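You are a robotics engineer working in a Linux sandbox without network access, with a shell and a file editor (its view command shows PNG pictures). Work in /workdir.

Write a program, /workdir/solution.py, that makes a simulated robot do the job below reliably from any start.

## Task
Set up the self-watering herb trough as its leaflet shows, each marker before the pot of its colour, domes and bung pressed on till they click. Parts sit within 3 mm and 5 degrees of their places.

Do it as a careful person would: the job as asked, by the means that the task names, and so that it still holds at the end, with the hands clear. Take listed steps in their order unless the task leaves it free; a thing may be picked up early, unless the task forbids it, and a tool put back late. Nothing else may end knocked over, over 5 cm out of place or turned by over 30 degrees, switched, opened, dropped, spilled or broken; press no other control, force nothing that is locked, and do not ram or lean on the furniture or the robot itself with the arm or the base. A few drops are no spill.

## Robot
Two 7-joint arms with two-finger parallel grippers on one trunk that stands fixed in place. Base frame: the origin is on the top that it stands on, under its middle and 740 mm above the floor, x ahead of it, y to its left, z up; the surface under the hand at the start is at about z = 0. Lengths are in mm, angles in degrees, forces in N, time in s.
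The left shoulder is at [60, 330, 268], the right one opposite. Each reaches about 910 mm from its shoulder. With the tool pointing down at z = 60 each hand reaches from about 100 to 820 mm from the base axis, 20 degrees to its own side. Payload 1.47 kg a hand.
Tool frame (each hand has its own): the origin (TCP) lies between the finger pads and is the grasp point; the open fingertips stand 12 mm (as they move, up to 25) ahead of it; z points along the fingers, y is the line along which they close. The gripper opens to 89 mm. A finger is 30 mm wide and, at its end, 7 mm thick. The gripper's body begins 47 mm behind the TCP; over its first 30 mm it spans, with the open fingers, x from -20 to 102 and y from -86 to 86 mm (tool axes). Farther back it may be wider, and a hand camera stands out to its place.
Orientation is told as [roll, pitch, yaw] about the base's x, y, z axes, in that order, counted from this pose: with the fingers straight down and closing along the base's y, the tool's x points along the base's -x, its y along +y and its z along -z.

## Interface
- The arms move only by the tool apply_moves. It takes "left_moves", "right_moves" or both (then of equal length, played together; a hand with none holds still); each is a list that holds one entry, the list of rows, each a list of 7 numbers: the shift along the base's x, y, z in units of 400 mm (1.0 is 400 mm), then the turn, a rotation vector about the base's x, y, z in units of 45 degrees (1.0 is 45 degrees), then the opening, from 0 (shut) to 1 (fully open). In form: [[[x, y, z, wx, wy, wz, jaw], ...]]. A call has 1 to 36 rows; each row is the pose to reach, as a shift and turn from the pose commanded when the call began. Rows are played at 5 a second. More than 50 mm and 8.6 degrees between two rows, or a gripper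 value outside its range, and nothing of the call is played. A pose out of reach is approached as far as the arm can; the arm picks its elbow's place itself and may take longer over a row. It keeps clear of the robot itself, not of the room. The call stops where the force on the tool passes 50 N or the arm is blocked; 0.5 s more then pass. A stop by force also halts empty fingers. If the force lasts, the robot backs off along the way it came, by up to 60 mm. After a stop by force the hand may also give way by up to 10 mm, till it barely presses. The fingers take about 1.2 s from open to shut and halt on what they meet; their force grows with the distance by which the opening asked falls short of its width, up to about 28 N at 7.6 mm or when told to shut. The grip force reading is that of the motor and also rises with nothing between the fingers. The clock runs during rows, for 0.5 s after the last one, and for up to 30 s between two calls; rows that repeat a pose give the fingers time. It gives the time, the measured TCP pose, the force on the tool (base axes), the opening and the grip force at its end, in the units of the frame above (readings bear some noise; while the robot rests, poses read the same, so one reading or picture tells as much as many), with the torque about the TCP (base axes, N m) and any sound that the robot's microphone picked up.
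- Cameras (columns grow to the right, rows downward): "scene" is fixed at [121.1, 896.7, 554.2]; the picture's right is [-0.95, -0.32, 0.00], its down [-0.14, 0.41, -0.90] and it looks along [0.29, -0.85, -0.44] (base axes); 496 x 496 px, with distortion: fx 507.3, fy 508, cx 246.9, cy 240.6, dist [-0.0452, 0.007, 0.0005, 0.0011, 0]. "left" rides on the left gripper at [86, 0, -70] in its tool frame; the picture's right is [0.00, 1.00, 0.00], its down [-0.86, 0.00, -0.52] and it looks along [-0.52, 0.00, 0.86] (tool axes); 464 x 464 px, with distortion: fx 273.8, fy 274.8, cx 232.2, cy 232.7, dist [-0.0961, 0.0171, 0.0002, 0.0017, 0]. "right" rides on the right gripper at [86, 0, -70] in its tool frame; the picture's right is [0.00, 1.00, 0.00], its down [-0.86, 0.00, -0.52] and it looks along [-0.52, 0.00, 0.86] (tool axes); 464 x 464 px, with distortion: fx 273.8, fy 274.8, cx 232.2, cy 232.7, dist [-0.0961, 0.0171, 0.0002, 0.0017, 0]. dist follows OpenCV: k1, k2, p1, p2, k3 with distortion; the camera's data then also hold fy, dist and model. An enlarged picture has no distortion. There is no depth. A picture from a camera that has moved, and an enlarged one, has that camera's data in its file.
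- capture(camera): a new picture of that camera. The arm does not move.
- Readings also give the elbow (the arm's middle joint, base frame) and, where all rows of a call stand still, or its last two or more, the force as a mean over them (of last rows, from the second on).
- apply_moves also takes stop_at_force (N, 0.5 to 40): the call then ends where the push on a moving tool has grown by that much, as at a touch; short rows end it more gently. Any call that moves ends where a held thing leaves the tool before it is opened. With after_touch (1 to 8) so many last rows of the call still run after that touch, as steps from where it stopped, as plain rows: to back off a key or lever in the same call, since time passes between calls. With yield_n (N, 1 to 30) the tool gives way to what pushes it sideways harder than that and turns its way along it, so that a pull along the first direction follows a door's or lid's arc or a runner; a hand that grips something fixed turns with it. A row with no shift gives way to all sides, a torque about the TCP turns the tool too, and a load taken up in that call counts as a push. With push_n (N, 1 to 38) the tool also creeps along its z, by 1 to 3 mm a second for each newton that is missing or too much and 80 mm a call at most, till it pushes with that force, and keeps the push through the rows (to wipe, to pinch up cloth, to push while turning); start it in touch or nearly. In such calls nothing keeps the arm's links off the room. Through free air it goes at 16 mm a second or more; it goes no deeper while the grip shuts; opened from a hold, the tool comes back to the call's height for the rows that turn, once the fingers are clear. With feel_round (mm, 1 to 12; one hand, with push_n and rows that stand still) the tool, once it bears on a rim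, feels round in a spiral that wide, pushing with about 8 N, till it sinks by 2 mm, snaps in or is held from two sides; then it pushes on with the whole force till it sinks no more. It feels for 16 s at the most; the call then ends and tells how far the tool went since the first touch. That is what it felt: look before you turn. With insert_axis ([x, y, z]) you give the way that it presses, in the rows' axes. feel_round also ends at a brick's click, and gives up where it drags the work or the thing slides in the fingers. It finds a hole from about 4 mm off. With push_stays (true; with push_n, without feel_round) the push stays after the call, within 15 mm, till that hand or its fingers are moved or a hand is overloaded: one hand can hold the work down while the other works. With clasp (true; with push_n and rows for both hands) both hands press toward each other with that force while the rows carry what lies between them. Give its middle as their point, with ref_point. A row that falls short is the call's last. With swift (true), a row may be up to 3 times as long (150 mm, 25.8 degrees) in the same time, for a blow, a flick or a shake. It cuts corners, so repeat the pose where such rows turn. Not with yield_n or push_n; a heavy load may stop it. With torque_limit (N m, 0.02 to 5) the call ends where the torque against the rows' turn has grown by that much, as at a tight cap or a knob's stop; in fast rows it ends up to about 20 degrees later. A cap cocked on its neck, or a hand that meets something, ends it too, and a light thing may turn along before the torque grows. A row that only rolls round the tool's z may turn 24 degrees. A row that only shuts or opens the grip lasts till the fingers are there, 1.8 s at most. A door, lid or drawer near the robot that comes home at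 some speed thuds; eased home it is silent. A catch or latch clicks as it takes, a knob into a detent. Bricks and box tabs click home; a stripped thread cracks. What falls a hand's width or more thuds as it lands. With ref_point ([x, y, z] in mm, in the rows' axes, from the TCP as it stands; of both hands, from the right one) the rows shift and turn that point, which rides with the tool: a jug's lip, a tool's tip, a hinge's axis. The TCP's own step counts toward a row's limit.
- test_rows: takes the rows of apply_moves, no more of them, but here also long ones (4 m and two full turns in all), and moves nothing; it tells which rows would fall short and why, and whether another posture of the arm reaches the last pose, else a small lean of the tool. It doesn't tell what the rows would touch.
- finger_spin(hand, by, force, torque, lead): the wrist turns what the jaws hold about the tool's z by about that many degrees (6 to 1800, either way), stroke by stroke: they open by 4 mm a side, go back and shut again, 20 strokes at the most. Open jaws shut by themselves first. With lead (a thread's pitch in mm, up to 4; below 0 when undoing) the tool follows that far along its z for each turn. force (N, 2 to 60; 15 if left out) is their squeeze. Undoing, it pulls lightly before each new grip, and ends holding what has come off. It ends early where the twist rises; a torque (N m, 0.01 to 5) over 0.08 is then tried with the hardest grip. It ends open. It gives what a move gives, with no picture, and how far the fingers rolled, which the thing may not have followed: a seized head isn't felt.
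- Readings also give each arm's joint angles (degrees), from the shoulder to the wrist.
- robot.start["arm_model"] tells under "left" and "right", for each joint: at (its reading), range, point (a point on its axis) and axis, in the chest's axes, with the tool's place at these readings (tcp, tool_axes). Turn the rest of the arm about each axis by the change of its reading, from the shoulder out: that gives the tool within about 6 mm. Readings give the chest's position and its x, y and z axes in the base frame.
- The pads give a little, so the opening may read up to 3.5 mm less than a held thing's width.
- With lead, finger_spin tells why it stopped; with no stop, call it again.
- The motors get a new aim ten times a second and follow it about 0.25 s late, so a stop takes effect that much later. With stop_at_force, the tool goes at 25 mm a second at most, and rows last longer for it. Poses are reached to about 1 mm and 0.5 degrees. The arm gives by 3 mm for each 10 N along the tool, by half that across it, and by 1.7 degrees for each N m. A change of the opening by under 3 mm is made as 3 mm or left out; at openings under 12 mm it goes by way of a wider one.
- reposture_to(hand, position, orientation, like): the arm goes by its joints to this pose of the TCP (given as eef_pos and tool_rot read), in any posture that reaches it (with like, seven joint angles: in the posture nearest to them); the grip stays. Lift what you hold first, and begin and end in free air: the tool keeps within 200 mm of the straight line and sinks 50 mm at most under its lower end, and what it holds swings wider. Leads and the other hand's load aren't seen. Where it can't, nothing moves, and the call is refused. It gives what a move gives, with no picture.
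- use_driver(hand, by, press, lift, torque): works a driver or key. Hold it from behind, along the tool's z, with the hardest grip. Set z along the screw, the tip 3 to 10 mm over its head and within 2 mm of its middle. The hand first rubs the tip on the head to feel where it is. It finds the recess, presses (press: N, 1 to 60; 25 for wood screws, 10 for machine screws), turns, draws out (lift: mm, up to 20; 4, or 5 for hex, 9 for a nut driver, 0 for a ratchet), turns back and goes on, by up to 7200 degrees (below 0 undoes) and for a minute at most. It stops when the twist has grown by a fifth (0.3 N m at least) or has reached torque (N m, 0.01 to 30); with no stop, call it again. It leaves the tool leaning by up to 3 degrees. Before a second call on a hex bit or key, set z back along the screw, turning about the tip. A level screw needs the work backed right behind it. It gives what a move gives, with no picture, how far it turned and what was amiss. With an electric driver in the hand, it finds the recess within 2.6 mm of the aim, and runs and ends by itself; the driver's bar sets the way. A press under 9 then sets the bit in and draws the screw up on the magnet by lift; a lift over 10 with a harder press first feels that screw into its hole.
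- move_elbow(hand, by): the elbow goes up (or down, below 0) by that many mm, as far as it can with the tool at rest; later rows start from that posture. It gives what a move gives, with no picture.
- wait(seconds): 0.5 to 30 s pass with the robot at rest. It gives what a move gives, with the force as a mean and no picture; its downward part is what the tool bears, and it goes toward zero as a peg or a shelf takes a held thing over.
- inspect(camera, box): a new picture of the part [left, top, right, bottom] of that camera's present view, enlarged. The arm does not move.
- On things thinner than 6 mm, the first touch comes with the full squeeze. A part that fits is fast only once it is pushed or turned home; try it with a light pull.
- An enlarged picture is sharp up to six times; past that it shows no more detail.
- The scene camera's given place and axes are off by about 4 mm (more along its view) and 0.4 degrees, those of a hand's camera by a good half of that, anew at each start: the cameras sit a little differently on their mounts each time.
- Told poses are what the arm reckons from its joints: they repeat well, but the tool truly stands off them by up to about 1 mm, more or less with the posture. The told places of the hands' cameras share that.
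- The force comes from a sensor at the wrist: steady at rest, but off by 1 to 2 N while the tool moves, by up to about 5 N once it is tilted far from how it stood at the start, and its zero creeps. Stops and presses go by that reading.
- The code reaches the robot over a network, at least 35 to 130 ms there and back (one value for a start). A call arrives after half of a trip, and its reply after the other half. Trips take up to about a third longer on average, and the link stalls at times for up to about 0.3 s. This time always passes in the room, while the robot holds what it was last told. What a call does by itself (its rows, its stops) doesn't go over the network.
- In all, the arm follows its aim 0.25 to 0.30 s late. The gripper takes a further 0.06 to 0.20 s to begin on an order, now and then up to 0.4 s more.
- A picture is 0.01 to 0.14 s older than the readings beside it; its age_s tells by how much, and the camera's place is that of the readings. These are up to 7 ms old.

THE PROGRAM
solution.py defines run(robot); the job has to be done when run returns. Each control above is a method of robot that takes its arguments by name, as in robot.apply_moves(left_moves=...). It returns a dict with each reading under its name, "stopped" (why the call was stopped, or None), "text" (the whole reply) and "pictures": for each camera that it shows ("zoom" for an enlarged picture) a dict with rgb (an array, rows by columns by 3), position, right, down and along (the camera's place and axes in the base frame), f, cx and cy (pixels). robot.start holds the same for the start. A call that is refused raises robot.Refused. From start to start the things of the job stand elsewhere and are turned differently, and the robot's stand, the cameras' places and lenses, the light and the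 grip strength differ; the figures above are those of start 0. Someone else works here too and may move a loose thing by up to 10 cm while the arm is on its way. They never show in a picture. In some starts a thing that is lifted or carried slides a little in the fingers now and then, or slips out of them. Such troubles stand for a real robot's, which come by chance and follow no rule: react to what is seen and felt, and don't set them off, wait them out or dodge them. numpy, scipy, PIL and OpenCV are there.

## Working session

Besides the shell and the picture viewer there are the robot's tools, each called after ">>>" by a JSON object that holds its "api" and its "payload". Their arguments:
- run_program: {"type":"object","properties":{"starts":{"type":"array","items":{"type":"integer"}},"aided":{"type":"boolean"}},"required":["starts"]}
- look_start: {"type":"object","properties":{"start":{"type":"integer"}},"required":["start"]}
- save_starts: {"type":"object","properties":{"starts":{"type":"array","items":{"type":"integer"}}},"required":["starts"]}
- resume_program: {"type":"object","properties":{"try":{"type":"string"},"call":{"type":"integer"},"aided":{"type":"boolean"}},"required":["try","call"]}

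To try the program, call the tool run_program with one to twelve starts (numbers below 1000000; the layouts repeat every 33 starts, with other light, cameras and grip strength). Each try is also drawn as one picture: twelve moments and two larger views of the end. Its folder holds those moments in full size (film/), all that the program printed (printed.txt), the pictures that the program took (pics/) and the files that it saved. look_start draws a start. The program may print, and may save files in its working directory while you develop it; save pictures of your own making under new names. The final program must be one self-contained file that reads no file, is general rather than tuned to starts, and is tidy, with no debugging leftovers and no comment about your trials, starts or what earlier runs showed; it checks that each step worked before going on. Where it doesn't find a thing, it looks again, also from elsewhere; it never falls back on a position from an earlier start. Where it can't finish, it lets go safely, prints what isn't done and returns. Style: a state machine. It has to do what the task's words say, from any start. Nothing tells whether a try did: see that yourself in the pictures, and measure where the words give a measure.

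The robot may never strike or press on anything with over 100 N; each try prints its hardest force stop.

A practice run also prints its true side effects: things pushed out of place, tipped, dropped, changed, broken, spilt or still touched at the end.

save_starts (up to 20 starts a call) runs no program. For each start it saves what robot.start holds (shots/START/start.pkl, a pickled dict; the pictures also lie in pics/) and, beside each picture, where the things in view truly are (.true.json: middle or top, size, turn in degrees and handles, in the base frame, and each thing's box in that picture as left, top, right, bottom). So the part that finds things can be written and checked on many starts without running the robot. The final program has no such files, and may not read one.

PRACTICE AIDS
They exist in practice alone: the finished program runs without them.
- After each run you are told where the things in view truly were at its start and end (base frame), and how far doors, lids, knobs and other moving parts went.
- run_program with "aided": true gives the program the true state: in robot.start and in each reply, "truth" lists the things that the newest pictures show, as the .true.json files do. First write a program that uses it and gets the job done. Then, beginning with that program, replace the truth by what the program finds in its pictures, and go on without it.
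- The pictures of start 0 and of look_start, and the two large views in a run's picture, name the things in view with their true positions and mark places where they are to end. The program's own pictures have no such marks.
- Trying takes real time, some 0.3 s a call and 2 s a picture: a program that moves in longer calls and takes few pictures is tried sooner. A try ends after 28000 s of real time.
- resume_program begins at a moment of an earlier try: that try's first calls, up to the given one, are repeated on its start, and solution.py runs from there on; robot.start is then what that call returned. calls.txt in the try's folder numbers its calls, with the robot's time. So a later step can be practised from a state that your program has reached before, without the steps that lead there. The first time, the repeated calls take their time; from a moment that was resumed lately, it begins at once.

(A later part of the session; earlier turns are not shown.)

```bash
cd /workdir && cat src/60_plan.py src/80_job.py dev/hooks.py
```

```text
# ---------------------------------------------------------------- room and grasps
# An obstacle is an upright prism: (pose, (half length, half width, corner radius, height)).

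def hand_points(opening):
    """Points all over the hand, its camera and the wrist."""
    boxes = finger_boxes(opening)
    points = [box_points(low, high, 8 if high[2] > -10 else 14) for low, high in boxes]
    points += [box_points((64, -20, -95), (102, 20, -47), 14),
               box_points((-42, -64, -150), (64, 64, -80), 26),
               box_points((-36, -36, -290), (36, 36, -170), 40)]
    return np.vstack(points)


def part_points(kind):
    a, b, _, height = kind.size
    return box_points((-a, -b, 0), (a, b, height), 30)


def leaflet_prisms(T):
    """The leaflet leans back on its stand: a flight of steps covers it."""
    return [(T @ standing(0, 8.5 * k), (210, 97 - 8.5 * k, 0, 33.2 * (k + 1))) for k in range(8)]


def trough_prisms(T):
    return ([(T, (154, 61, 5, LEDGE + PLATE))]
            + [(T @ standing(0, y), (154, 4.1, 0, RIM)) for y in (-56.9, 56.9)]
            + [(T @ standing(x, 0), (4.1, 61, 0, RIM)) for x in (-149.9, 149.9)])


class Room:
    def __init__(self, prisms):
        self.middle = np.array([T[:2, 3] for T, _ in prisms])[:, None]
        self.axes = np.array([rotvec((0, 0, yaw_of(T)))[:2, :2] for T, _ in prisms])
        sizes = np.array([size for _, size in prisms], float)
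        self.core, self.corner = (sizes[:, :2] - sizes[:, 2:3])[:, None], sizes[:, 2:3]
        self.top = sizes[:, 3:] + np.array([[T[2, 3]] for T, _ in prisms])

    def crowding(self, points, easy, hard):
        """How hard the points are pressed for room."""
        beside = norm(np.maximum(np.abs((points[:, :2] - self.middle) @ self.axes) - self.core, 0))
        beside, above = beside - self.corner, points[:, 2] - self.top
        free = np.hypot(np.maximum(beside, 0), np.maximum(above, 0)).min(1)
        return float(ramp(free, easy, hard).sum())


def best_route(arm, room, end, points):
    """The lowest and most direct way to the pose that keeps the points (tool frame) clear."""
    start, routes = arm.asked, []
    low = max(start[2, 3], end[2, 3])
    for extra, rise, pull in sorted((rise + pull, rise, pull) for rise in range(0, 260, 35)
                                    for pull in (0, 80, 180)):
        way = arm.route(start, end, low + rise, pull)
        level = [T for T in way if T[2, 3] > low + rise - 1]
        cost = max(room.crowding(apply(T, points), 30, 1) + 0.3 * arm.strain(T) for T in level)
        routes.append((cost + extra / 800, way))
        if min(cost for cost, _ in routes) <= extra / 800 + 0.02:
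            break
    return min(routes, key=lambda route: route[0])[1]


def grasp_on(kind, facing, lean):
    """The tool's pose in the part's frame; facing is the side that the camera is on."""
    turn = rotvec((0, 0, facing)) @ rotvec((0, lean, 0)) @ DOWN
    tips = np.array(kind.hold) + UP * 12 * abs(np.sin(np.radians(lean)))
    return pose(tips - turn[:, 2] * fingertip(kind.width), turn)


@dataclass
class Plan:
    cost: float
    arm: Arm
    grasp: np.ndarray
    turn: float        # of the part in its seat

    def target(self, seat):
        return seat @ standing(0, 0, 0, self.turn)


def plan_step(rooms, part, seat):
    """Chooses the arm, the grasp and the part's turn in its seat."""
    kind, plans = part.kind, []
    facings = (90, 270) if kind is MARKER else range(0, 360, 15)
    taking, leaving = hand_points(kind.width + 16), hand_points(kind.width + 8)

    def cost(arm, T, points, rise):
        radius, _, swing = arm.polar(T)
        strain = max(arm.strain(T), arm.strain(raised(T, rise))) + radius / 1500 + abs(swing) / 2000
        return strain + (rooms[arm].crowding(apply(T, points), 14, 0.3) if strain < 50 else 0)

    for arm, lean in itertools.product(rooms, (0, 10, 20, -12)):
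        grasps = {f: grasp_on(kind, f, lean) for f in facings}
        take = {f: cost(arm, part.pose @ G, taking, 70) for f, G in grasps.items()}
        leave = {f: cost(arm, seat @ G, leaving, kind.travel + 60) for f, G in grasps.items()}
        if kind is MARKER:
            leave[90] += 1.0
        for a, b in itertools.product(facings, facings):
            if (b - a) % (kind.period or 15) == 0:
                plans.append(Plan(take[a] + leave[b] + (lean / 20) ** 2, arm, grasps[a], b - a))
    return min(plans, key=lambda plan: plan.cost)


def plan_press(rooms, top):
    """Chooses the arm and the pose in which its shut fingertips rest on the point."""
    points, options = hand_points(0), []
    for arm, lean, facing in itertools.product(rooms, (0, 10, -10), range(0, 360, 15)):
        turn = rotvec((0, 0, facing)) @ rotvec((0, lean, 0)) @ DOWN
        T = pose(top - turn[:, 2] * fingertip(0), turn)
        cost = max(arm.strain(T), arm.strain(raised(T, 50))) + abs(lean) / 4
        options.append((cost + rooms[arm].crowding(apply(T, points), 14, 0.3)
                        + abs(arm.polar(T)[2]) / 2000 + arm.polar(T)[0] / 5000, arm, T))
    return min(options, key=lambda option: option[0])[1:]


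# ---------------------------------------------------------------- the job

def around(kind, T, margin):
    a, b, _, height = kind.size
    return apply(T, box_points((-a - margin, -b - margin, 0), (a + margin, b + margin, height), 400))


class Job:
    """A state machine: each state is a method that returns the next one."""

    def __init__(self, robot):
        self.link = Link(robot)
        self.arms = [Arm(self.link, "left"), Arm(self.link, "right")]
        self.steps, self.parts, self.fixtures = leaflet_steps(), [], []
        self.trough = self.step = self.part = self.plan = self.arm = self.held = None

    # what is known

    def rooms(self, but=None):
        return {arm: self.room(arm, but) for arm in self.arms}

    def room(self, arm, but=None):
        prisms = [(standing(*a.shoulder[:2]), (62, 62, 62, 330) if a is arm else (150, 150, 150, 700))
                  for a in self.arms]
        prisms += [(standing(0, 0), (60, 60, 60, 700))] + self.fixtures
        prisms += [(p.pose, p.kind.size) for p in self.parts
                   if p is not but and not (p.kind is DECK and p.seated)]
        return Room(prisms + (trough_prisms(self.trough.pose) if self.trough else []))

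    @property
    def deck(self):
        return self.steps[0].part

    def seat(self):
        return (self.trough if self.step.kind is DECK else self.deck).pose @ self.step.seat

    # getting about

    def park(self, arm):
        T = arm.at(400, 45 * arm.side, 0, 400)
        if norm(arm.tool[:3, 3] - T[:3, 3]) > 20:
            arm.play(best_route(arm, self.room(arm), T, hand_points(arm.jaw)))
            arm.reposture(T)

    def bring(self, arm, T):
        for other in self.arms:
            if other is not arm:
                self.park(other)
        points = hand_points(arm.jaw)
        if self.held is not None:
            points = np.vstack([points, apply(self.held, part_points(self.part.kind))])
        room = self.room(arm, but=self.part if self.held is not None else None)
        return arm.play(best_route(arm, room, T, points))

    # seeing

    def screens(self, part):
        """What may hide some of the part."""
        others = [p for p in [self.trough, *self.parts] if p not in (part, self.part) and gap(p.pose, part.pose) < 220]
        screens = [(p.kind.shape, p.pose) for p in others if p.kind is not DOME]
        if self.held is not None:
            screens.append((self.part.kind.shape, self.arm.tool @ self.held))
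        if part.kind in (WICK, FLOAT, MARKER) and not part.seated:
            screens.append((HOLDER, part.pose))
        return screens

    def sight(self, arm, part, focus=None, reach=6.0):
        """Measures a part that stands about where it is thought to."""
        kind, screens = part.kind, self.screens(part)
        views = [arm.look(points, screens) for points in focus or [around(kind, part.pose, reach + 2)]]
        turns = (0, -2, 2) if kind.period else (0,)
        T, score = search(views, kind.shape, [moved(part.pose, turn=(0, 0, t)) for t in turns], reach, 1.0)
        tilt = 1.0 if kind in (WICK, FLOAT, MARKER) else 0.2
        T, share = refine(views, kind.shape, T, (3, 3, 0.8, tilt, tilt, 3 if kind.period else 0))
        note("sight", kind, views, T, part.pose, score, share)
        if share > 0.4:
            part.pose = T
            if part is self.deck:
                self.trough.pose = T @ inv(self.steps[0].seat)
                for step in self.steps[1:]:
                    if step.part:
                        step.part.pose = T @ step.seat
        return share > 0.4

    def sight_held(self):
        arm, kind = self.arm, self.part.kind
        tool = arm.tool
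        guess = tool @ self.held
        views = [arm.look(None if kind is DECK else around(kind, guess, 5))]
        T, score = search(views, kind.shape, [guess], 3, 0.75, tool[:3, [0, 2]].T)
        T, share = refine(views, kind.shape, T, (1.5, 0.4, 0.8, 0.5, 1.5, 1.0 if kind.period else 0),
                          prior=guess, axes=tool[:3, :3])
        note("held", kind, views, T, guess, score, share)
        if share > 0.4:
            self.held = inv(tool) @ T
        return share > 0.4

    # states

    def begin(self):
        for arm in sorted(self.arms, key=lambda arm: -arm.side * arm.tool[1, 3]):
            arm.reposture(arm.at(400, 45 * arm.side, 0, 400))
            arm.grip(JAW)
            note("calibrated", arm.calibrate(), inv(MOUNT) @ arm.mount)
        return self.survey

    def choose(self):
        self.step = next((step for step in self.steps if step.part is None), None)
        if self.step is None or self.step.tries >= 1:
            return self.finish
        self.step.tries += 1
        loose = [p for p in self.parts if p.kind is self.step.kind and p.herb == self.step.herb
                 and not p.seated]
        options = [(plan_step(self.rooms(but=p), p, self.seat()), p) for p in loose]
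        self.plan, self.part = min(options, key=lambda option: option[0].cost)
        self.arm = self.plan.arm
        return self.locate

    def locate(self):
        arm, part = self.arm, self.part
        arm.jaw = min(part.kind.width + 16, JAW) if part.kind is not DECK else JAW
        self.bring(arm, raised(part.pose @ self.plan.grasp, 170 if part.kind is DECK else 65))
        if not self.sight(arm, part, [None] if part.kind is DECK else None):
            return self.finish
        return self.take

    def take(self):
        arm, part, kind = self.arm, self.part, self.part.kind
        arm.jaw = min(kind.width + 16, JAW)
        part.pose = standing(*apply(part.pose, kind.hold), yaw_of(part.pose)) @ inv(pose(kind.hold))
        T = part.pose @ self.plan.grasp
        arm.move(raised(T, kind.size[3] - kind.hold[2] + 6))
        if arm.move(T, stop_at_force=8):
            return self.finish
        width = arm.grip(kind.width - 9)
        self.held = inv(arm.tool) @ part.pose
        self.held[1, 3] -= apply(self.held, kind.hold)[1]
        arm.move(raised(T, 25), 8, settle=0)
        arm.move(raised(T, 70))
        self.sight_held()
        return self.carry

    def carry(self):
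        kind = self.part.kind
        self.bring(self.arm, raised(self.plan.target(self.seat()) @ inv(self.held), kind.travel + 55))
        return self.aim

    def aim(self):
        arm, kind = self.arm, self.part.kind
        self.sight_held()
        if kind is DECK:
            self.sight(arm, self.trough, [None])
        else:
            spot = self.deck.pose @ standing(*self.step.seat[:2, 3], PLATE)
            self.sight(arm, self.deck, [apply(spot, box_points((-45, -45, 0), (45, 45, 0), 90))])
        return self.insert

    def insert(self):
        arm, kind = self.arm, self.part.kind
        target = self.plan.target(self.seat())
        T = target @ inv(self.held)
        arm.move(raised(T, kind.travel + 6))
        arm.move(raised(T, -4), 2.5, stop_at_force=11)
        note("in", inv(target) @ arm.tool @ self.held)
        if (arm.tool @ self.held)[2, 3] - target[2, 3] > max(kind.travel - 4, 4):
            arm.play([arm.asked], push_n=10, feel_round=4, insert_axis=[0, 0, -1])
            note("in", inv(target) @ arm.tool @ self.held)
        return self.release

    def release(self):
        arm, kind = self.arm, self.part.kind
        self.part.pose, self.held = self.plan.target(self.seat()), None
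        arm.grip(kind.width + 8)
        arm.move(raised(arm.asked, 65), 20)
        self.part.seated, self.step.part = True, self.part
        self.sight(arm, self.part, [None] if kind is DECK else None)
        return self.press if kind.clicks else self.choose

    def press(self):
        part = self.part
        arm, T = plan_press(self.rooms(but=part), apply(part.pose, (0, 0, part.kind.size[3])))
        arm.jaw = 0
        self.bring(arm, raised(T, 20))
        arm.move(raised(T, -5), 3, stop_at_force=4)
        for force in (12, 22, 30, 38):
            arm.play([arm.asked] * 6, push_n=force)
            note("pressed", inv(T) @ arm.tool)
            if "click" in self.link.last["text"]:
                break
        arm.move(raised(T, 50))
        return self.choose

    def finish(self):
        for arm in self.arms:
            arm.grip(JAW)
            self.park(arm)
        return None


def run(robot):
    state = Job(robot).begin
    while state:
        state = state()


# ======== dev hooks
import pickle, time, traceback
np.set_printoptions(precision=2,suppress=True,linewidth=220)
LOG=[]; MOVES=[]; OV=[]; _L=[None]
def _draw(v,items):
    im=np.ascontiguousarray(v.rgb[:,:,::-1]).copy()
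    for sh,T,c in items:
        for u in v.trace(sh,T)[1]: cv2.circle(im,tuple(int(x) for x in u*8),5,c,-1,cv2.LINE_AA,3)
    return im
def _d(a,b): return f"{a[:3,3]-b[:3,3]} {turn_between(b,a)}"
def note(tag,*a):
    if tag in('sight','held'):
        kind,views,T,guess,score,share=a
        for v in views:
            im=_draw(v,[(kind.shape,T,(255,0,255))]); cv2.putText(im,f"{len(OV)} {tag} {kind.name} {score:.2f} {share:.2f}",(3,14),0,.5,(0,255,255),1)
            cv2.imwrite(f'ov_{len(OV):03d}.jpg',im); OV.append(0)
        LOG.append(dict(tag=tag,kind=kind.name,n=len(OV)-1,T=T,guess=guess,views=[(v.picture,v.camera,[(next((k.name for k in KINDS_ if k.shape is s),None) or s.boxes,t) for s,t in v.screens]) for v in views]))
        print(f"   {tag} {kind.name} #{len(OV)-1} at {T[:3,3]} d {_d(T,guess)} sc {score:.2f} sh {share:.2f}")
    else: print('  ',tag,*[_d(x,np.eye(4)) if getattr(x,'shape',0)==(4,4) else x for x in a])
KINDS_=[TROUGH,DECK,WICK,FLOAT,BUNG,POT,MARKER,DOME]
_play=Arm.play
def play(self,poses,settle=2,**o):
    poses=list(poses); s=self.tool; r=_play(self,poses,settle,**o); l=self.link.last
    MOVES.append((self.name,s,poses[-1],self.tool,o,r,self.read('ft_force'),self.read('moment'),self.read('joint angles')))
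    extra=[x for x in l['text'].split('\n') if not x.startswith(('left_','right_','chest','clock')) and 'joints allow' not in x and x.strip()]
    if VERBOSE or r or extra or o: print(f"     {self.name[0]} {l['clock']} n{len(poses)} {o or ''} err {_d(self.tool,poses[-1])} F {self.read('ft_force')} M {self.read('moment')} op {self.read('opening')} {self.read('gripper_force')}",*extra)
    return r
Arm.play=play
NAMES={'stoneware trough':TROUGH,'trough deck':DECK,'wick stick':WICK,'level float':FLOAT,'filler bung':BUNG,'seedling dome':DOME}
def true_survey(self):
    things={}
    for arm in self.arms:
        arm.jaw=0
        for b in (45,0,-40):
            arm.play(arm.route(arm.tool,arm.at(430,b*arm.side,0,400),400,0))
            r=self.link.robot.capture(camera=arm.name)
            LOG.append(dict(tag='survey',hand=arm.name,pic=r['pictures'][arm.name],camera=arm.tool@arm.mount,tool=arm.tool,truth=r['truth']))
            for t in r['truth']: things[t['name'],tuple(t['centre'])]=t
        self.park(arm)
    for t in things.values():
        T=standing(*t['centre'][:2],t['foot_top_z'][0],t['yaw']); n=t['name']
        if 'leaflet' in n: self.fixtures+=leaflet_prisms(T); continue
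        kind=NAMES.get(n) or (POT if n.endswith('seedling pot') else MARKER if n.endswith('marker') else None)
        if kind is None: print('other',t); continue
        p=Part(kind,T,n.split()[0] if kind in(POT,MARKER) else '')
        if kind is TROUGH: p.pose=standing(*T[:3,3],wrap(t['yaw']+90,180)-90); self.trough=p
        else: self.parts.append(p)
    print('parts',len(self.parts),'fixtures',len(self.fixtures))
    return self.choose
if AIDED: Job.survey=true_survey
def run(robot):
    job=Job(robot); state=job.begin; t0=time.time()
    try:
        while state:
            name=state.__name__; state=state()
            if name=='choose' and state.__name__!='finish' and job.plan:
                G=job.plan.grasp; print(f"== {job.step} t={job.link.last['clock']} {job.arm.name} cost {job.plan.cost:.2f} lean {np.degrees(np.arcsin(-G[2,0])):.0f} polar {job.arm.polar(job.part.pose@G).round()} {job.arm.polar(job.plan.target(job.seat())@G).round()} q {job.arm.read('joint angles').round()}")
            elif VERBOSE: print('  ->',state and state.__name__)
    except Exception: print(traceback.format_exc())
    pickle.dump(LOG,open('log.pkl','wb')); pickle.dump(MOVES,open('moves.pkl','wb'))
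    print('.\n'*TAILPAD+'real',round(time.time()-t0),'done',[str(s) for s in job.steps if s.part is None])
```

```bash
cd /workdir && cat dev/dv.py dev/plantest.py dev/ov.py dev/mont.py && ls runs/012_start0 | head -30 && cat runs/012_start0/printed.txt | cut -c1-220 | head -150
```

```text
"""dev helpers on top of the sources"""
import sys,pickle,glob,json
sys.path.insert(0,'/workdir/dev')
for f in sorted(glob.glob('/workdir/src/[0-9]*.py')): exec(compile(open(f).read(),f,'exec'))
from mont import mont
from scipy.optimize import least_squares
np.set_printoptions(precision=2,suppress=True,linewidth=200)
_a=np.radians(31.12); NOM=pose((85.6,0,-69.8),np.array([[0,1,0],[-np.cos(_a),0,-np.sin(_a)],[-np.sin(_a),0,np.cos(_a)]]).T)
def told(p):
    u,s,vt=np.linalg.svd(np.array([p['right'],p['down'],p['along']]).T); return pose(p['position'],u@vt)
def draw(v,items,s=2,crop=None):
    im=cv2.resize(np.ascontiguousarray(v.rgb[:,:,::-1]),None,fx=s,fy=s,interpolation=cv2.INTER_CUBIC)
    for sh,T in items:
        for u in v.trace(sh,T)[1]: cv2.circle(im,tuple(int(x) for x in ((u+.5)*s-.5)*8),7,(255,0,255),-1,cv2.LINE_AA,3)
    return im
def fitdims(make,par,obs,reaches=(1.5,1,.7,.5,.4),free=None,loose=(9,9,9,5,5,5),pdof=range(6)):
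    """obs: list of [views,T]; jointly fits dims and the poses"""
    free=free or list(par); par=dict(par); pdof=list(pdof)
    for reach in reaches:
        sh=make(par); A=[];B=[]
        for oi,(views,T) in enumerate(obs):
            for v in views:
                eye=apply(inv(T),v.eye); e0=sh.outline(eye)
                pts,uv,n=v.trace(sh,T)
                if len(pts)<10: continue
                loc=apply(inv(T),pts); sc=np.median(v.scale(pts))
                off,ok=nearest_edges(v,uv,n,max(1.2,reach*sc))
                pull=np.stack([((v.project(pts+.1*a)-uv)*n).sum(1)*10 for a in np.eye(3)],1)
                J=np.zeros((len(pts),len(free)+6*len(obs)))
                from scipy.spatial import cKDTree
                for k,name in enumerate(free):
                    p2=dict(par);p2[name]+=.002; e2=make(p2).outline(eye)[:,:3]
                    d,i=cKDTree(e2).query(loc); D=(e2[i]-loc)/.002; D[d>.01]=0
                    J[:,k]=((D@T[:3,:3].T)*pull).sum(1)
                J[:,len(free)+6*oi:len(free)+6*oi+6]=np.c_[pull,np.cross(pts-T[:3,3],pull)*np.pi/180]*np.isin(np.arange(6),pdof)
                A.append(J[ok]/sc);B.append(off[ok]/sc)
        A=np.vstack(A);B=np.concatenate(B);x=np.zeros(A.shape[1])
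        for _ in range(8):
            w=1/(1+((B-A@x)/(.25*reach))**2); x=np.linalg.solve((A.T*w)@A+.05*np.eye(len(x)),(A.T*w)@B)
        for k,name in enumerate(free): par[name]+=x[k]
        for oi,o in enumerate(obs): d=x[len(free)+6*oi:][:6]; o[1]=moved(o[1],d[:3],d[3:])
    print({k:round(float(v),2) for k,v in par.items()},'med',np.median(np.abs(B-A@x)).round(3))
    return par
KN={k.name:k for k in (TROUGH,DECK,WICK,FLOAT,BUNG,POT,MARKER,DOME)}
def views_of(l): return [View(p,c,[(KN[s].shape if isinstance(s,str) else Blocky([np.zeros((0,6))],[(a-.3,b+.3) for a,b in s]),t) for s,t in sc]) for p,c,sc in l['views']]
def load(run): return pickle.load(open(glob.glob(f'/workdir/runs/{run}*/log.pkl')[0],'rb'))
import sys,time; sys.path.insert(0,'/workdir/dev')
from dv import *
from ov import truth
NAMES={'stoneware trough':TROUGH,'trough deck':DECK,'wick stick':WICK,'level float':FLOAT,'filler bung':BUNG,'seedling dome':DOME}
for s in map(int,sys.argv[1:]):
    class R: start=pickle.load(open(f'shots/{s}/start.pkl','rb'))
    J=Job(R); t0=time.time()
    for t in truth(s):
        T=standing(*t['centre'][:2],t['foot_top_z'][0],t['yaw']); n=t['name']
        if 'leaflet' in n: J.fixtures+=leaflet_prisms(T); continue
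        kind=NAMES.get(n) or (POT if n.endswith('seedling pot') else MARKER if n.endswith('marker') else None)
        if kind is None: continue
        p=Part(kind,T,n.split()[0] if kind in(POT,MARKER) else '')
        if kind is TROUGH: p.pose=standing(*T[:3,3],wrap(t['yaw']+90,180)-90); J.trough=p
        else: J.parts.append(p)
    out=[]
    for st in J.steps:
        J.step=st; loose=[p for p in J.parts if p.kind is st.kind and p.herb==st.herb and not p.seated]
        if not loose: continue
        pl,p=min([(plan_step(J.rooms(but=p),p,J.seat()),p) for p in loose],key=lambda o:o[0].cost)
        G=pl.grasp; a=pl.arm.polar(p.pose@G); b=pl.arm.polar(pl.target(J.seat())@G)
        if pl.cost>3: out.append(f"{st} {pl.arm.name[0]} c{pl.cost:.1f} l{np.degrees(np.arcsin(-G[2,0])):.0f} {a[0]:.0f}/{a[2]:.0f}>{b[0]:.0f}/{b[2]:.0f}")
        p.pose=pl.target(J.seat()); p.seated=True; st.part=p
    print(s,len(J.fixtures),round(time.time()-t0),' | '.join(out),flush=True)
import pickle, json, numpy as np, cv2
def truth(s):
    T={}
    for c in ['scene','left','right']:
        for t in json.load(open(f'shots/{s}/pics/000_{c}.true.json'))['things']:
            T[(t['name'],tuple(t.get('centre',t.get('top',[0]))))]=t
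    return list(T.values())
if __name__=='__main__':
  for s in range(40):
    d=pickle.load(open(f'shots/{s}/start.pkl','rb'))
    p=d['pictures']['scene']
    print(s,'cam',p['position'],p['f'],p['rgb'].shape,'L',d['left_eef_pos'],'R',d['right_eef_pos'],d['chest position'],d['pictures']['left']['f'])
    print('    ',' | '.join(f"{t['name'].replace('seedling ','').replace('stoneware ','')[:9]} {t['centre'][0]:.0f},{t['centre'][1]:.0f}"+(f" y{t['yaw']:.0f}" if any(k in t['name'] for k in ['trough','mint marker','float']) else '') for t in sorted(truth(s),key=lambda t:t['name'])))
import sys,cv2,numpy as np
def mont(files,out,cols=3,size=None,labels=None):
    ims=[cv2.imread(f) if isinstance(f,str) else f for f in files]
    if size is None: size=max(max(i.shape[:2]) for i in ims)
    o=[]
    for k,i in enumerate(ims):
        s=size/max(i.shape[:2]); j=cv2.resize(i,None,fx=s,fy=s,interpolation=cv2.INTER_AREA if s<1 else cv2.INTER_CUBIC) if s!=1 else i.copy()
        c=np.zeros((size,size,3),np.uint8); c[:j.shape[0],:j.shape[1]]=j[:size,:size]
        l=labels[k] if labels else (files[k][-30:] if isinstance(files[k],str) else str(k))
        cv2.putText(c,l,(3,12),0,0.4,(0,0,0),3);cv2.putText(c,l,(3,12),0,0.4,(0,255,255),1)
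        o.append(c)
    while len(o)%cols:o.append(np.zeros_like(o[0]))
    cv2.imwrite(out,np.vstack([np.hstack(o[i:i+cols]) for i in range(0,len(o),cols)]))
if __name__=='__main__':
    mont(sys.argv[4:],sys.argv[1],int(sys.argv[2]),int(sys.argv[3]) or None)
calls.txt
film
film.png
log.pkl
moves.pkl
ov_000.jpg
ov_001.jpg
ov_002.jpg
ov_003.jpg
ov_004.jpg
ov_005.jpg
ov_006.jpg
ov_007.jpg
ov_008.jpg
ov_009.jpg
ov_010.jpg
ov_011.jpg
ov_012.jpg
ov_013.jpg
ov_014.jpg
ov_015.jpg
ov_016.jpg
ov_017.jpg
ov_018.jpg
ov_019.jpg
ov_020.jpg
ov_021.jpg
ov_022.jpg
ov_023.jpg
ov_024.jpg
   calibrated True [-0.9  -0.17  0.31] [-0.01 -0.03 -0.12]
   calibrated True [ 0.32 -1.49  8.32] [-0.16 -0.18 -0.04]
parts 15 fixtures 0
== deck t=37.6 left cost 1.27 lean -0 polar [517. -33.  18.] [407. -43.  27.] q [-42. -14.  -3. 103.  -1.  90.   1.]
   sight deck #0 at [480.1   23.5   -0.45] d [ 0.1  -1.5  -0.45] [-0.13  0.01 -0.03] sc 0.90 sh 0.96
     l 49.0 n1 {'stop_at_force': 8} err [ 0.58  0.39 -0.2 ] [-0.03 -0.1  -0.17] F [-0.3 -0.3  0. ] M [ 0.06 -0.04 -0.01] op 70.0 0.1
   held deck #1 at [479.52  23.59  69.24] d [-1.28  0.3   0.15] [-0.16  0.04 -0.05] sc 0.86 sh 0.93
   held deck #2 at [341.4   26.21 107.9 ] d [-0.04  0.02 -0.04] [-0.01 -0.02  0.01] sc 0.84 sh 0.93
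   sight trough #3 at [340.55  25.33  -1.12] d [-0.45 -0.67 -1.12] [ 0.   -0.06  0.1 ] sc 0.88 sh 1.00
     l 60.4 n10 {'stop_at_force': 11} err [ 0.75 -0.8   4.42] [0.05 0.12 0.13] F [-0.1  0.  -1.5] M [-0.02 -0.02  0.02] op 52.0 27.9 stopped in row 11 (left hand): the force on the tool changed by as much as was asked; t
   in [0.8  0.75 0.43] [-0.13  0.05  0.13]
   sight deck #4 at [341.31  24.    39.61] d [ 0.8  -1.33  0.73] [-0.22 -0.01  0.02] sc 0.87 sh 0.95
== wick t=63.6 left cost 0.67 lean 10 polar [188. -43.  -9.] [365. -34.   4.] q [  2.  -5.  41. 138.   5.  46.  24.]
   sight wick #5 at [194.64 202.58   5.07] d [-0.36 -2.42  0.07] [-0.26  0.15  0.  ] sc 0.71 sh 0.83
     l 71.2 n1 {'stop_at_force': 8} err [0.3  0.28 0.04] [-0.12  0.16  0.03] F [-0.1 -0.2  0.4] M [ 0.02 -0.01  0.  ] op 30.0 0.1
   held wick #6 at [194.32 204.57  74.48] d [-0.84  1.04 -1.19] [0.24 0.29 0.02] sc 0.68 sh 0.77
   held wick #7 at [357.48 125.42 100.61] d [ 0.27 -0.31 -1.61] [-0.18 -0.09  0.02] sc 0.72 sh 0.78
   sight deck #8 at [341.57  24.03  40.07] d [0.26 0.03 0.46] [-0.05 -0.01  0.06] sc 0.90 sh 0.94
     l 85.1 n20 {'stop_at_force': 11} err [ 0.18 -0.43  3.31] [ 0.09 -0.04 -0.06] F [-2.9  1.5  9.2] M [0.08 0.09 0.  ] op 13.6 19.6
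   in [ 0.38  0.07 -0.69] [ 0.08  0.06 -0.06]
   sight wick #9 at [357.14 125.49   7.7 ] d [ 0.05 -0.18  0.08] [ 0.26  0.32 -0.  ] sc 0.78 sh 0.78
== wick t=88.7 left cost 1.14 lean 10 polar [153. -31.  -6.] [413. -44.  -2.] q [  5.  -8.  29. 136.   5.  60.  -1.]
   sight wick #10 at [187.93 252.18   5.08] d [-0.07 -1.82  0.08] [-0.19  0.08  0.  ] sc 0.67 sh 0.84
     l 96.3 n1 {'stop_at_force': 8} err [0.06 0.32 0.13] [0.04 0.22 0.02] F [-0.4 -0.2  0.1] M [ 0.03 -0.06 -0.01] op 30.0 0.1
   held wick #11 at [186.75 252.58  74.26] d [-1.05  0.46 -1.01] [0.1  0.48 0.04] sc 0.68 sh 0.77
   held wick #12 at [355.44  47.79 101.59] d [-0.3   0.27 -0.61] [-0.4  -0.26  0.02] sc 0.64 sh 0.74
   sight deck #13 at [340.72  24.4   39.12] d [-0.85  0.37 -0.96] [ 0.09  0.17 -0.02] sc 0.77 sh 0.81
     l 110.5 n20 {'stop_at_force': 11} err [ 0.28 -0.02  3.35] [0.16 0.04 0.07] F [-2.4  2.5  8.8] M [0.07 0.08 0.  ] op 14.0 19.9
   in [-0.2   0.22 -0.64] [-0.04  0.15  0.07]
   sight wick #14 at [354.9   48.16   7.2 ] d [-0.13  0.06  0.18] [0.24 0.15 0.  ] sc 0.76 sh 0.81
== wick t=114.1 left cost 1.51 lean 20 polar [132. -12.   5.] [473. -51.   5.] q [ 11.   3.  33. 126.  -2.  62.  -0.]
   sight wick #15 at [182.27 302.01   5.03] d [ 1.27 -1.99  0.03] [-0.31 -0.33 -0.  ] sc 0.64 sh 0.88
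     l 121.2 n1 {'stop_at_force': 8} err [-0.13  0.27  0.71] [ 0.17 -0.12 -0.07] F [ 0.  -0.3  0.5] M [ 0.05 -0.02 -0.02] op 30.0 0.0
   held wick #16 at [181.74 301.93  74.77] d [ 0.18 -0.01 -0.11] [ 0.03  0.2  -0.  ] sc 0.62 sh 0.74
   held wick #17 at [352.12 -28.4  100.1 ] d [-1.33  1.49 -1.7 ] [ 0.51  0.45 -0.01] sc 0.63 sh 0.75
   sight deck #18 at [340.36  24.49  38.91] d [-0.36  0.09 -0.21] [-0.05  0.06  0.05] sc 0.92 sh 0.80
     l 136.2 n21 {'stop_at_force': 11} err [ 0.72 -0.67  4.18] [-0.23 -0.12  0.01] F [-0.8  0.9  9.2] M [0.15 0.04 0.  ] op 13.6 19.7
   in [0.41 1.29 0.14] [ 0.23 -0.14  0.01]
   sight wick #19 at [353.71 -30.18   7.27] d [ 0.18 -0.35  0.18] [ 0.16 -0.03 -0.  ] sc 0.71 sh 0.82
== float t=140.0 left cost 0.54 lean -0 polar [225. -51.  -1.] [522. -54.  -7.] q [ 21.  23.  34. 102. -10.  77.  12.]
   sight float #20 at [201.19 153.32   4.96] d [-0.81 -1.68 -0.04] [-0.03  0.29 -0.  ] sc 0.77 sh 0.93
     l 146.8 n1 {'stop_at_force': 8} err [0.5  0.54 0.28] [-0.06  0.08  0.  ] F [-0.1 -0.4  0.5] M [ 0.07 -0.02  0.01] op 28.0 0.1
   held float #21 at [201.12 153.43  74.75] d [-0.47 -0.06 -0.01] [-0.19  0.36  0.  ] sc 0.75 sh 0.80
   held float #22 at [365.66 -94.23 102.01] d [-0.08  0.04 -0.03] [-0.08  0.12 -0.  ] sc 0.80 sh 0.86
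   sight deck #23 at [340.84  23.88  39.16] d [ 0.47 -0.6   0.25] [ 0.01  0.03 -0.08] sc 0.74 sh 0.96
     l 161.3 n21 {'stop_at_force': 11} err [ 0.32 -0.15  4.07] [ 0.02  0.1  -0.03] F [-2.1  3.5  9.1] M [0.12 0.1  0.  ] op 12.0 19.3
   in [0.12 0.17 0.07] [-0.1   0.01 -0.03]
   sight float #24 at [365.51 -93.89   7.6 ] d [-0.43  0.74  0.05] [0.3  0.13 0.  ] sc 0.82 sh 0.93
== bung t=164.9 right cost 1.83 lean -0 polar [397.  23. -45.] [352.  43. -44.] q [-43. -14.  -2. 103.  -0.  91.   0.]
   sight bung #25 at [ 424.67 -174.09   -0.51] d [-0.33  0.91 -0.51] [0.03 0.06 0.  ] sc 0.88 sh 0.89
     r 182.9 n1 {'stop_at_force': 8} err [-0.18  0.09  0.1 ] [ 0.06 -0.13  0.1 ] F [ 0.3  0.7 -0.2] M [-0.09  0.04 -0.01] op 48.4 0.1
   held bung #26 at [ 424.17 -173.71   68.21] d [-0.77  0.29 -1.28] [ 0.46  0.25 -0.  ] sc 0.67 sh 0.72
   held bung #27 at [316.87 -91.96 102.4 ] d [-0.18  0.1  -0.21] [ 0.23 -0.12  0.  ] sc 0.64 sh 0.67
   sight deck #28 at [340.36  25.54  39.85] d [-0.48  1.66  0.69] [-0.09 -0.39  0.36] sc 0.83 sh 0.73
     r 193.8 n8 {'stop_at_force': 11} err [ 0.6  -0.08  9.39] [-0.02 -0.09  0.01] F [ 0.1 -0.1  0.8] M [-0.02  0.03 -0.01] op 32.0 26.0 stopped in row 7 (right hand): the force on the tool changed by as much as was asked
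   in [ 0.69 -0.12  5.39] [-0.02 -0.09  0.01]
     r 197.0 n1 {'push_n': 10, 'feel_round': 4, 'insert_axis': [0, 0, -1]} err [-1.8  0.3 -6.2] [ 0.5  0.3 -0.1] F [-0.7  0.7  1.7] M [-0.09 -0.06  0.  ] op 32.0 25.8 the right tool went since the first touch: [-1.9, 0.2
   in [-1.34  0.53 -0.8 ] [ 0.48  0.21 -0.09]
   sight bung #29 at [318.12 -89.52  40.46] d [-0.21  0.74  0.06] [0.13 0.12 0.  ] sc 0.85 sh 0.88
     r 205.9 n9 {'stop_at_force': 4} err [0.51 0.45 5.32] [ 0.24 -0.21 -0.2 ] F [0.1 0.  0.9] M [-0.01  0.03  0.  ] op 0.0 22.9 stopped in row 9 (right hand): the force on the tool changed by as much as was asked; the co
     r 208.2 n6 {'push_n': 12} err [ 0.3  0.4 -0.3] [-0.14  0.04 -0.  ] F [-2.4 -2.7 12.7] M [-0.17  0.21  0.  ] op 0.0 22.2
   pressed [ 1.13 -0.33 -0.02] [-0.   0.2  0.2]
     r 210.3 n6 {'push_n': 22} err [ 0.22  0.3  -1.22] [-0.34  0.24  0.1 ] F [-8.4 -6.5 23. ] M [-0.23  0.24  0.  ] op 0.0 21.9 heard: snap
   pressed [ 1.13 -0.33  0.98] [-0.1 -0.1  0.1]
     r 212.6 n6 {'push_n': 30} err [ 0.17  0.33 -0.92] [-0.25  0.18 -0.03] F [-8.2 -7.4 27.3] M [-0.31  0.28  0.01] op 0.0 22.0
   pressed [ 1.18 -0.42  0.98] [-0.1 -0.1  0.2]
     r 214.7 n6 {'push_n': 38} err [ 0.23  0.34 -0.69] [-0.28  0.08 -0.02] F [-12.3 -11.7  38.7] M [-0.35  0.36  0.  ] op 0.0 22.3
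   pressed [ 1.32 -0.46  0.98] [-0.2 -0.1  0.2]
     r 216.2 n2  err [ -0.09  -0.25 -14.08] [0.09 0.05 0.3 ] F [ 0.2  0.4 -0.2] M [-0.05  0.01  0.  ] op 0.0 18.8
== basil pot t=216.2 left cost 0.50 lean -0 polar [380.   1.  -4.] [358. -34.   4.] q [-44. -14.  -1. 103.  -0.  90.   0.]
   sight pot #30 at [440.61 333.72   0.47] d [ 0.61 -1.28  0.47] [-0.07 -0.22  0.  ] sc 0.73 sh 0.81
     l 232.8 n2 {'stop_at_force': 8} err [-0.19 -0.46 -0.08] [-0.2  -0.09  0.1 ] F [-0.4 -0.4  0.3] M [ 0.06 -0.04  0.  ] op 76.4 0.0
   held pot #31 at [440.06 334.02  70.82] d [-0.24 -0.05  0.15] [-0.16 -0.02 -0.  ] sc 0.64 sh 0.68
   held pot #32 at [355.58 127.51 126.16] d [ 0.07 -0.05  0.04] [ 0.01 -0.03  0.  ] sc 0.63 sh 0.72
   sight deck #33 at [341.89  24.01  40.18] d [ 1.53 -1.54  0.33] [-0.01  0.14 -0.29] sc 0.64 sh 0.82
     l 245.7 n14 {'stop_at_force': 11} err [ 1.04 -0.75  4.94] [ 0.16 -0.12 -0.21] F [-0.6  0.4  1.4] M [ 0.   -0.05  0.  ] op 59.2 27.4 stopped in row 16 (left hand): the force on the tool changed by as much as was aske
   in [-0.59 -1.16  0.93] [-0.12 -0.17 -0.21]
   sight pot #34 at [357.93 124.71  48.37] d [ 0.63 -1.14  0.75] [0.06 0.05 0.  ] sc 0.66 sh 0.75
== mint pot t=248.9 left cost 0.62 lean -0 polar [515.  10.   1.] [409. -44. -17.] q [ -2. -20.  35. 144.  15.  53.  -8.]
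   sight pot #35 at [568.33 420.37   0.27] d [ 1.33 -0.63  0.27] [-0.05 -0.19  0.  ] sc 0.81 sh 0.80
     l 257.9 n2 {'stop_at_force': 8} err [0.27 0.4  0.12] [-0.12  0.08 -0.3 ] F [-0.3  0.2  0.5] M [-0.01 -0.02 -0.01] op 76.0 0.1
   held pot #36 at [567.78 420.15  70.31] d [-0.13 -0.04  0.44] [-0.08  0.03 -0.  ] sc 0.70 sh 0.75
   held pot #37 at [355.45  47.79 126.39] d [ 0.01  0.02 -0.11] [-0.06 -0.07  0.  ] sc 0.62 sh 0.74
   sight deck #38 at [341.21  24.1   39.66] d [-0.69  0.09 -0.52] [-0.01  0.31  0.02] sc 0.77 sh 0.90
     l 272.3 n14 {'stop_at_force': 11} err [ 0.23 -0.62  5.13] [-0.12 -0.32 -0.02] F [-0.8 -0.1  1. ] M [ 0.05 -0.06  0.01] op 59.2 27.2 stopped in row 15 (left hand): the force on the tool changed by as much as was aske
   in [-0.32  0.84  1.13] [ 0.2   0.28 -0.02]
   sight pot #39 at [355.62  47.22  48.23] d [ 0.06 -0.72  0.77] [ 0.09 -0.06  0.  ] sc 0.71 sh 0.76
== thyme pot t=275.6 right cost 0.54 lean -0 polar [369.  69.   7.] [421.  46.  14.] q [-42. -14.  -3. 103.  -0.  91.   0.]
   sight pot #40 at [192.    14.84   0.31] d [-1.    0.84  0.31] [-0.    0.06 -0.  ] sc 0.77 sh 0.78
     r 296.1 n2 {'stop_at_force': 8} err [-0.43  0.06  0.39] [0.05 0.19 0.2 ] F [-0.5  0.5 -0.1] M [-0.06 -0.08  0.  ] op 76.0 0.2
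   held pot #41 at [192.39  14.61  70.91] d [ 0.06 -0.04  0.1 ] [-0.26  0.05 -0.  ] sc 0.59 sh 0.72
   held pot #42 at [354.   -29.8  127.04] d [0.   0.21 0.33] [ 0.01  0.15 -0.  ] sc 0.62 sh 0.70
   sight deck #43 at [340.36  26.24  38.99] d [-0.84  2.15 -0.67] [0.28 0.1  0.27] sc 0.77 sh 0.90
     r 308.9 n14 {'stop_at_force': 11} err [ 1.46 -0.01  5.68] [-0.18 -0.05 -0.19] F [0.1 0.4 0.4] M [-0.09  0.02  0.  ] op 59.6 27.1 stopped in row 15 (right hand): the force on the tool changed by as much as was asked;
   in [ 1.41 -0.54  1.69] [-0.18 -0.01 -0.19]
   sight pot #44 at [354.78 -28.27  47.92] d [ 0.85 -0.4   0.97] [-0.13  0.   -0.  ] sc 0.78 sh 0.75
== basil marker t=312.3 right cost 1.53 lean 20 polar [151.  -6.  18.] [515.  63. 117.] q [ -9.  -7.  54. 133.   8.  52. -20.]
   sight marker #45 at [ 205.07 -345.48    3.76] d [ 3.07  1.52 -1.24] [ 1.18 -5.42 -0.19] sc 0.74 sh 0.98
     r 319.7 n1 {'stop_at_force': 8} err [0.03 0.33 0.17] [-0.09 -0.02  0.13] F [ 0.   0.7 -0.1] M [-0.09 -0.02  0.05] op 62.4 0.0
   held marker #46 at [ 200.48 -347.13   73.27] d [-1.4  -0.29 -0.36] [ 0.64 -3.3  -0.04] sc 0.77 sh 0.83
   held marker #47 at [301.41 129.13 113.2 ] d [ 0.27  0.06 -0.02] [ 0.09 -0.39  0.15] sc 0.80 sh 0.86
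   sight deck #48 at [341.67  26.41  39.26] d [1.3  0.16 0.27] [-0.05 -0.24  0.03] sc 0.90 sh 0.98
     r 339.3 n9 {'stop_at_force': 11} err [0.46 0.42 3.06] [ 0.06 -0.32 -0.09] F [-0.6 -2.3  6.8] M [-0.1  -0.03 -0.04] op 46.0 27.8
   in [ 0.46 -0.77 -0.87] [-0.32 -0.06 -0.09]
   sight marker #49 at [299.14 129.18  46.46] d [-3.38  0.43 -0.68] [ 0.09  2.52 -0.16] sc 0.78 sh 0.91
== mint marker t=343.1 right cost 1.04 lean 10 polar [181.  51. -39.] [449.  58. 122.] q [ 17.  15.  57. 120. -45.  54. -79.]
   sight marker #50 at [ 171.73 -189.      3.56] d [ 1.73  1.   -1.44] [ 0.76 -3.5  -0.32] sc 0.84 sh 0.98
     r 357.7 n1 {'stop_at_force': 8} err [ 0.26 -0.14 -0.14] [ 0.12 -0.08 -0.1 ] F [-0.2  0.3  0. ] M [-0.03 -0.04  0.01] op 62.0 0.0
   held marker #51 at [ 169.89 -189.21   72.98] d [ 0.21  0.01 -0.62] [ 0.71 -3.31 -0.09] sc 0.72 sh 0.83
   held marker #52 at [301.02  50.82 109.3 ] d [-0.6  -0.12 -4.74] [-0.08  0.65  0.29] sc 0.40 sh 0.65
   sight deck #53 at [340.5   26.08  39.4 ] d [-1.17 -0.32  0.14] [ 0.01  0.05 -0.07] sc 0.84 sh 0.96
     r 377.4 n9 {'stop_at_force': 11} err [-0.12  0.62  3.99] [ 0.07 -0.   -0.05] F [-2.8 -2.3  8.7] M [-0.12  0.14 -0.01] op 46.0 22.7
   in [ 0.68  0.12 -0.01] [ 0.   -0.07 -0.05]
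   sight marker #54 at [300.62  51.07  45.79] d [-0.12  0.6  -1.67] [ 0.25 -2.67  0.09] sc 0.66 sh 0.91
== thyme marker t=381.4 right cost 1.45 lean 20 polar [148.  25. -13.] [382.  53. 127.] q [  42.   -4.   21.  134.  -16.   45. -105.]
   sight marker #55 at [ 188.17 -267.12    3.88] d [ 2.17  0.88 -1.12] [ 1.05 -3.95 -0.46] sc 0.79 sh 0.97
     r 395.5 n1 {'stop_at_force': 8} err [ 0.38 -0.36 -0.11] [0.14 0.23 0.08] F [-0.2  0.7  0.3] M [-0.08 -0.06  0.04] op 62.0 0.1
   held marker #56 at [ 183.96 -267.35   73.46] d [-1.72 -0.28 -0.55] [ 0.42 -2.06  0.25] sc 0.80 sh 0.88
   held marker #57 at [295.01 -27.1  113.37] d [-4.59  0.08 -0.53] [0.1  4.65 0.29] sc 0.78 sh 0.76
   sight deck #58 at [341.16  26.07  39.03] d [ 0.66 -0.02 -0.36] [ 0.01 -0.14 -0.  ] sc 0.89 sh 0.96
     r 414.7 n9 {'stop_at_force': 11} err [ 0.05 -0.09 14.3 ] [-0.   -0.05  0.02] F [-0.2  0.4  0.7] M [-0.05  0.04 -0.04] op 46.0 27.9 stopped in row 7 (right hand): the force on the tool changed by as much as was asked
   in [-0.1  -0.1  10.31] [-0.05  0.    0.02]
     r 422.7 n1 {'push_n': 10, 'feel_round': 4, 'insert_axis': [0, 0, -1]} err [  3.6  -1.8 -12.4] [-0.37 -0.99 -0.08] F [ 0.3 -0.4  1.3] M [-0.08 -0.02 -0.04] op 46.0 26.7 the right tool went since the first touch: [3.6
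   in [-2.22 -4.67 -1.88] [-1.05  0.37 -0.07]
   sight marker #59 at [295.76 -30.03  44.85] d [-4.89 -2.49 -2.25] [ 1.17  0.64 -0.71] sc -0.02 sh 0.25
== dome t=425.9 right cost 0.54 lean -0 polar [235. -13.  -5.] [546.  57.   2.] q [ 44. -20.  18. 153. -32.  38. -93.]
   sight dome #60 at [ 288.85 -383.31   -0.9 ] d [-0.15  0.69 -0.9 ] [ 0.01  0.17 -0.  ] sc 0.61 sh 0.75
     r 441.3 n1 {'stop_at_force': 8} err [-0.4   0.32  0.  ] [-0.  -0.   0.1] F [-0.4  0.3  0.2] M [-0.03 -0.07  0.  ] op 32.0 0.0
   held dome #61 at [ 289.99 -383.46   69.3 ] d [-0.1   0.02 -0.1 ] [ 0.04  0.22 -0.  ] sc 0.65 sh 0.84
   held dome #62 at [356.24 127.81 154.69] d [-0.01  0.1   0.09] [0.1  0.03 0.  ] sc 0.62 sh 0.80
   sight deck #63 at [340.52  28.08  39.8 ] d [-0.64  2.02  0.77] [ 0.4  -0.42 -0.12] sc 0.56 sh 0.73
     r 454.9 n7 {'stop_at_force': 11} err [0.59 0.72 4.8 ] [ 0.15 -0.04  0.06] F [-0.4 -1.1  7.9] M [-0.12  0.15  0.  ] op 16.0 19.6
   in [ 0.72 -0.85  0.79] [-0.08 -0.13  0.06]
   sight dome #64 at [354.8  129.02  95.81] d [-0.5  -0.58  0.31] [-0.25  0.48 -0.  ] sc 0.64 sh 0.75
     l 475.8 n9 {'stop_at_force': 4} err [0.53 0.07 6.68] [ 0.17 -0.1  -0.1 ] F [-0.2 -0.4  0.9] M [ 0.04 -0.04  0.  ] op 0.0 19.5 stopped in row 9 (left hand): the force on the tool changed by as much as was asked; the 
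     l 478.0 n6 {'push_n': 12} err [ 1.5 -0.6  0. ] [-0.31  0.06 -0.  ] F [-2.9  0.8 12. ] M [ 0.02  0.05 -0.01] op 0.0 22.2
   pressed [ 2.02 -0.56 -1.68] [-0.1  0.1  0.1]
     l 480.2 n6 {'push_n': 22} err [ 2.12 -1.25 -1.2 ] [-0.33 -0.13 -0.  ] F [-4.7  1.7 21.3] M [0.08 0.1  0.  ] op 0.0 21.7 heard: snap
   pressed [ 3.29 -0.37 -0.48] [-0.1  0.3  0.1]
     l 482.4 n6 {'push_n': 30} err [ 0.9 -0.6  0.4] [-0.1  -0.17  0.  ] F [-5.6  2.2 29. ] M [ 0.17  0.15 -0.01] op 0.0 22.1
   pressed [ 4.37 -0.3  -0.88] [-0.1  0.5  0.1]
     l 484.8 n6 {'push_n': 38} err [ 1.98 -1.25  0.4 ] [-0.04 -0.27 -0.1 ] F [-7.3  3.5 37. ] M [ 0.15  0.21 -0.06] op 0.0 22.0
   pressed [ 5.89 -0.25 -0.98] [-0.   0.6  0.2]
     l 486.1 n2  err [ -5.17   2.67 -19.52] [ 0.16  0.48 -0.1 ] F [-0.4 -0.2  0. ] M [ 0.03 -0.05 -0.01] op 0.0 19.4
== dome t=486.1 right cost 0.55 lean -0 polar [330. -32.  -2.] [481.  52.   7.] q [-43. -14.  -2. 103.  -0.  91.   0.]
   sight dome #65 at [ 338.85 -505.22   -0.97] d [-0.15  0.78 -0.97] [0.11 0.09 0.  ] sc 0.62 sh 0.82
     r 499.3 n1 {'stop_at_force': 8} err [ 0.47 -0.18  0.07] [-0. -0. -0.] F [0.2 0.5 0. ] M [-0.07  0.01  0.  ] op 32.0 0.1
   held dome #66 at [ 338.43 -504.88   69.57] d [ 0.04  0.05 -0.16] [0.19 0.14 0.  ] sc 0.67 sh 0.85
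   held dome #67 at [354.58  51.62 155.98] d [-0.01  0.06  0.01] [0.03 0.   0.  ] sc 0.63 sh 0.82
   sight deck #68 at [339.68  27.69  39.14] d [-0.84 -0.39 -0.66] [-0.21  0.41 -0.12] sc 0.57 sh 0.90
```

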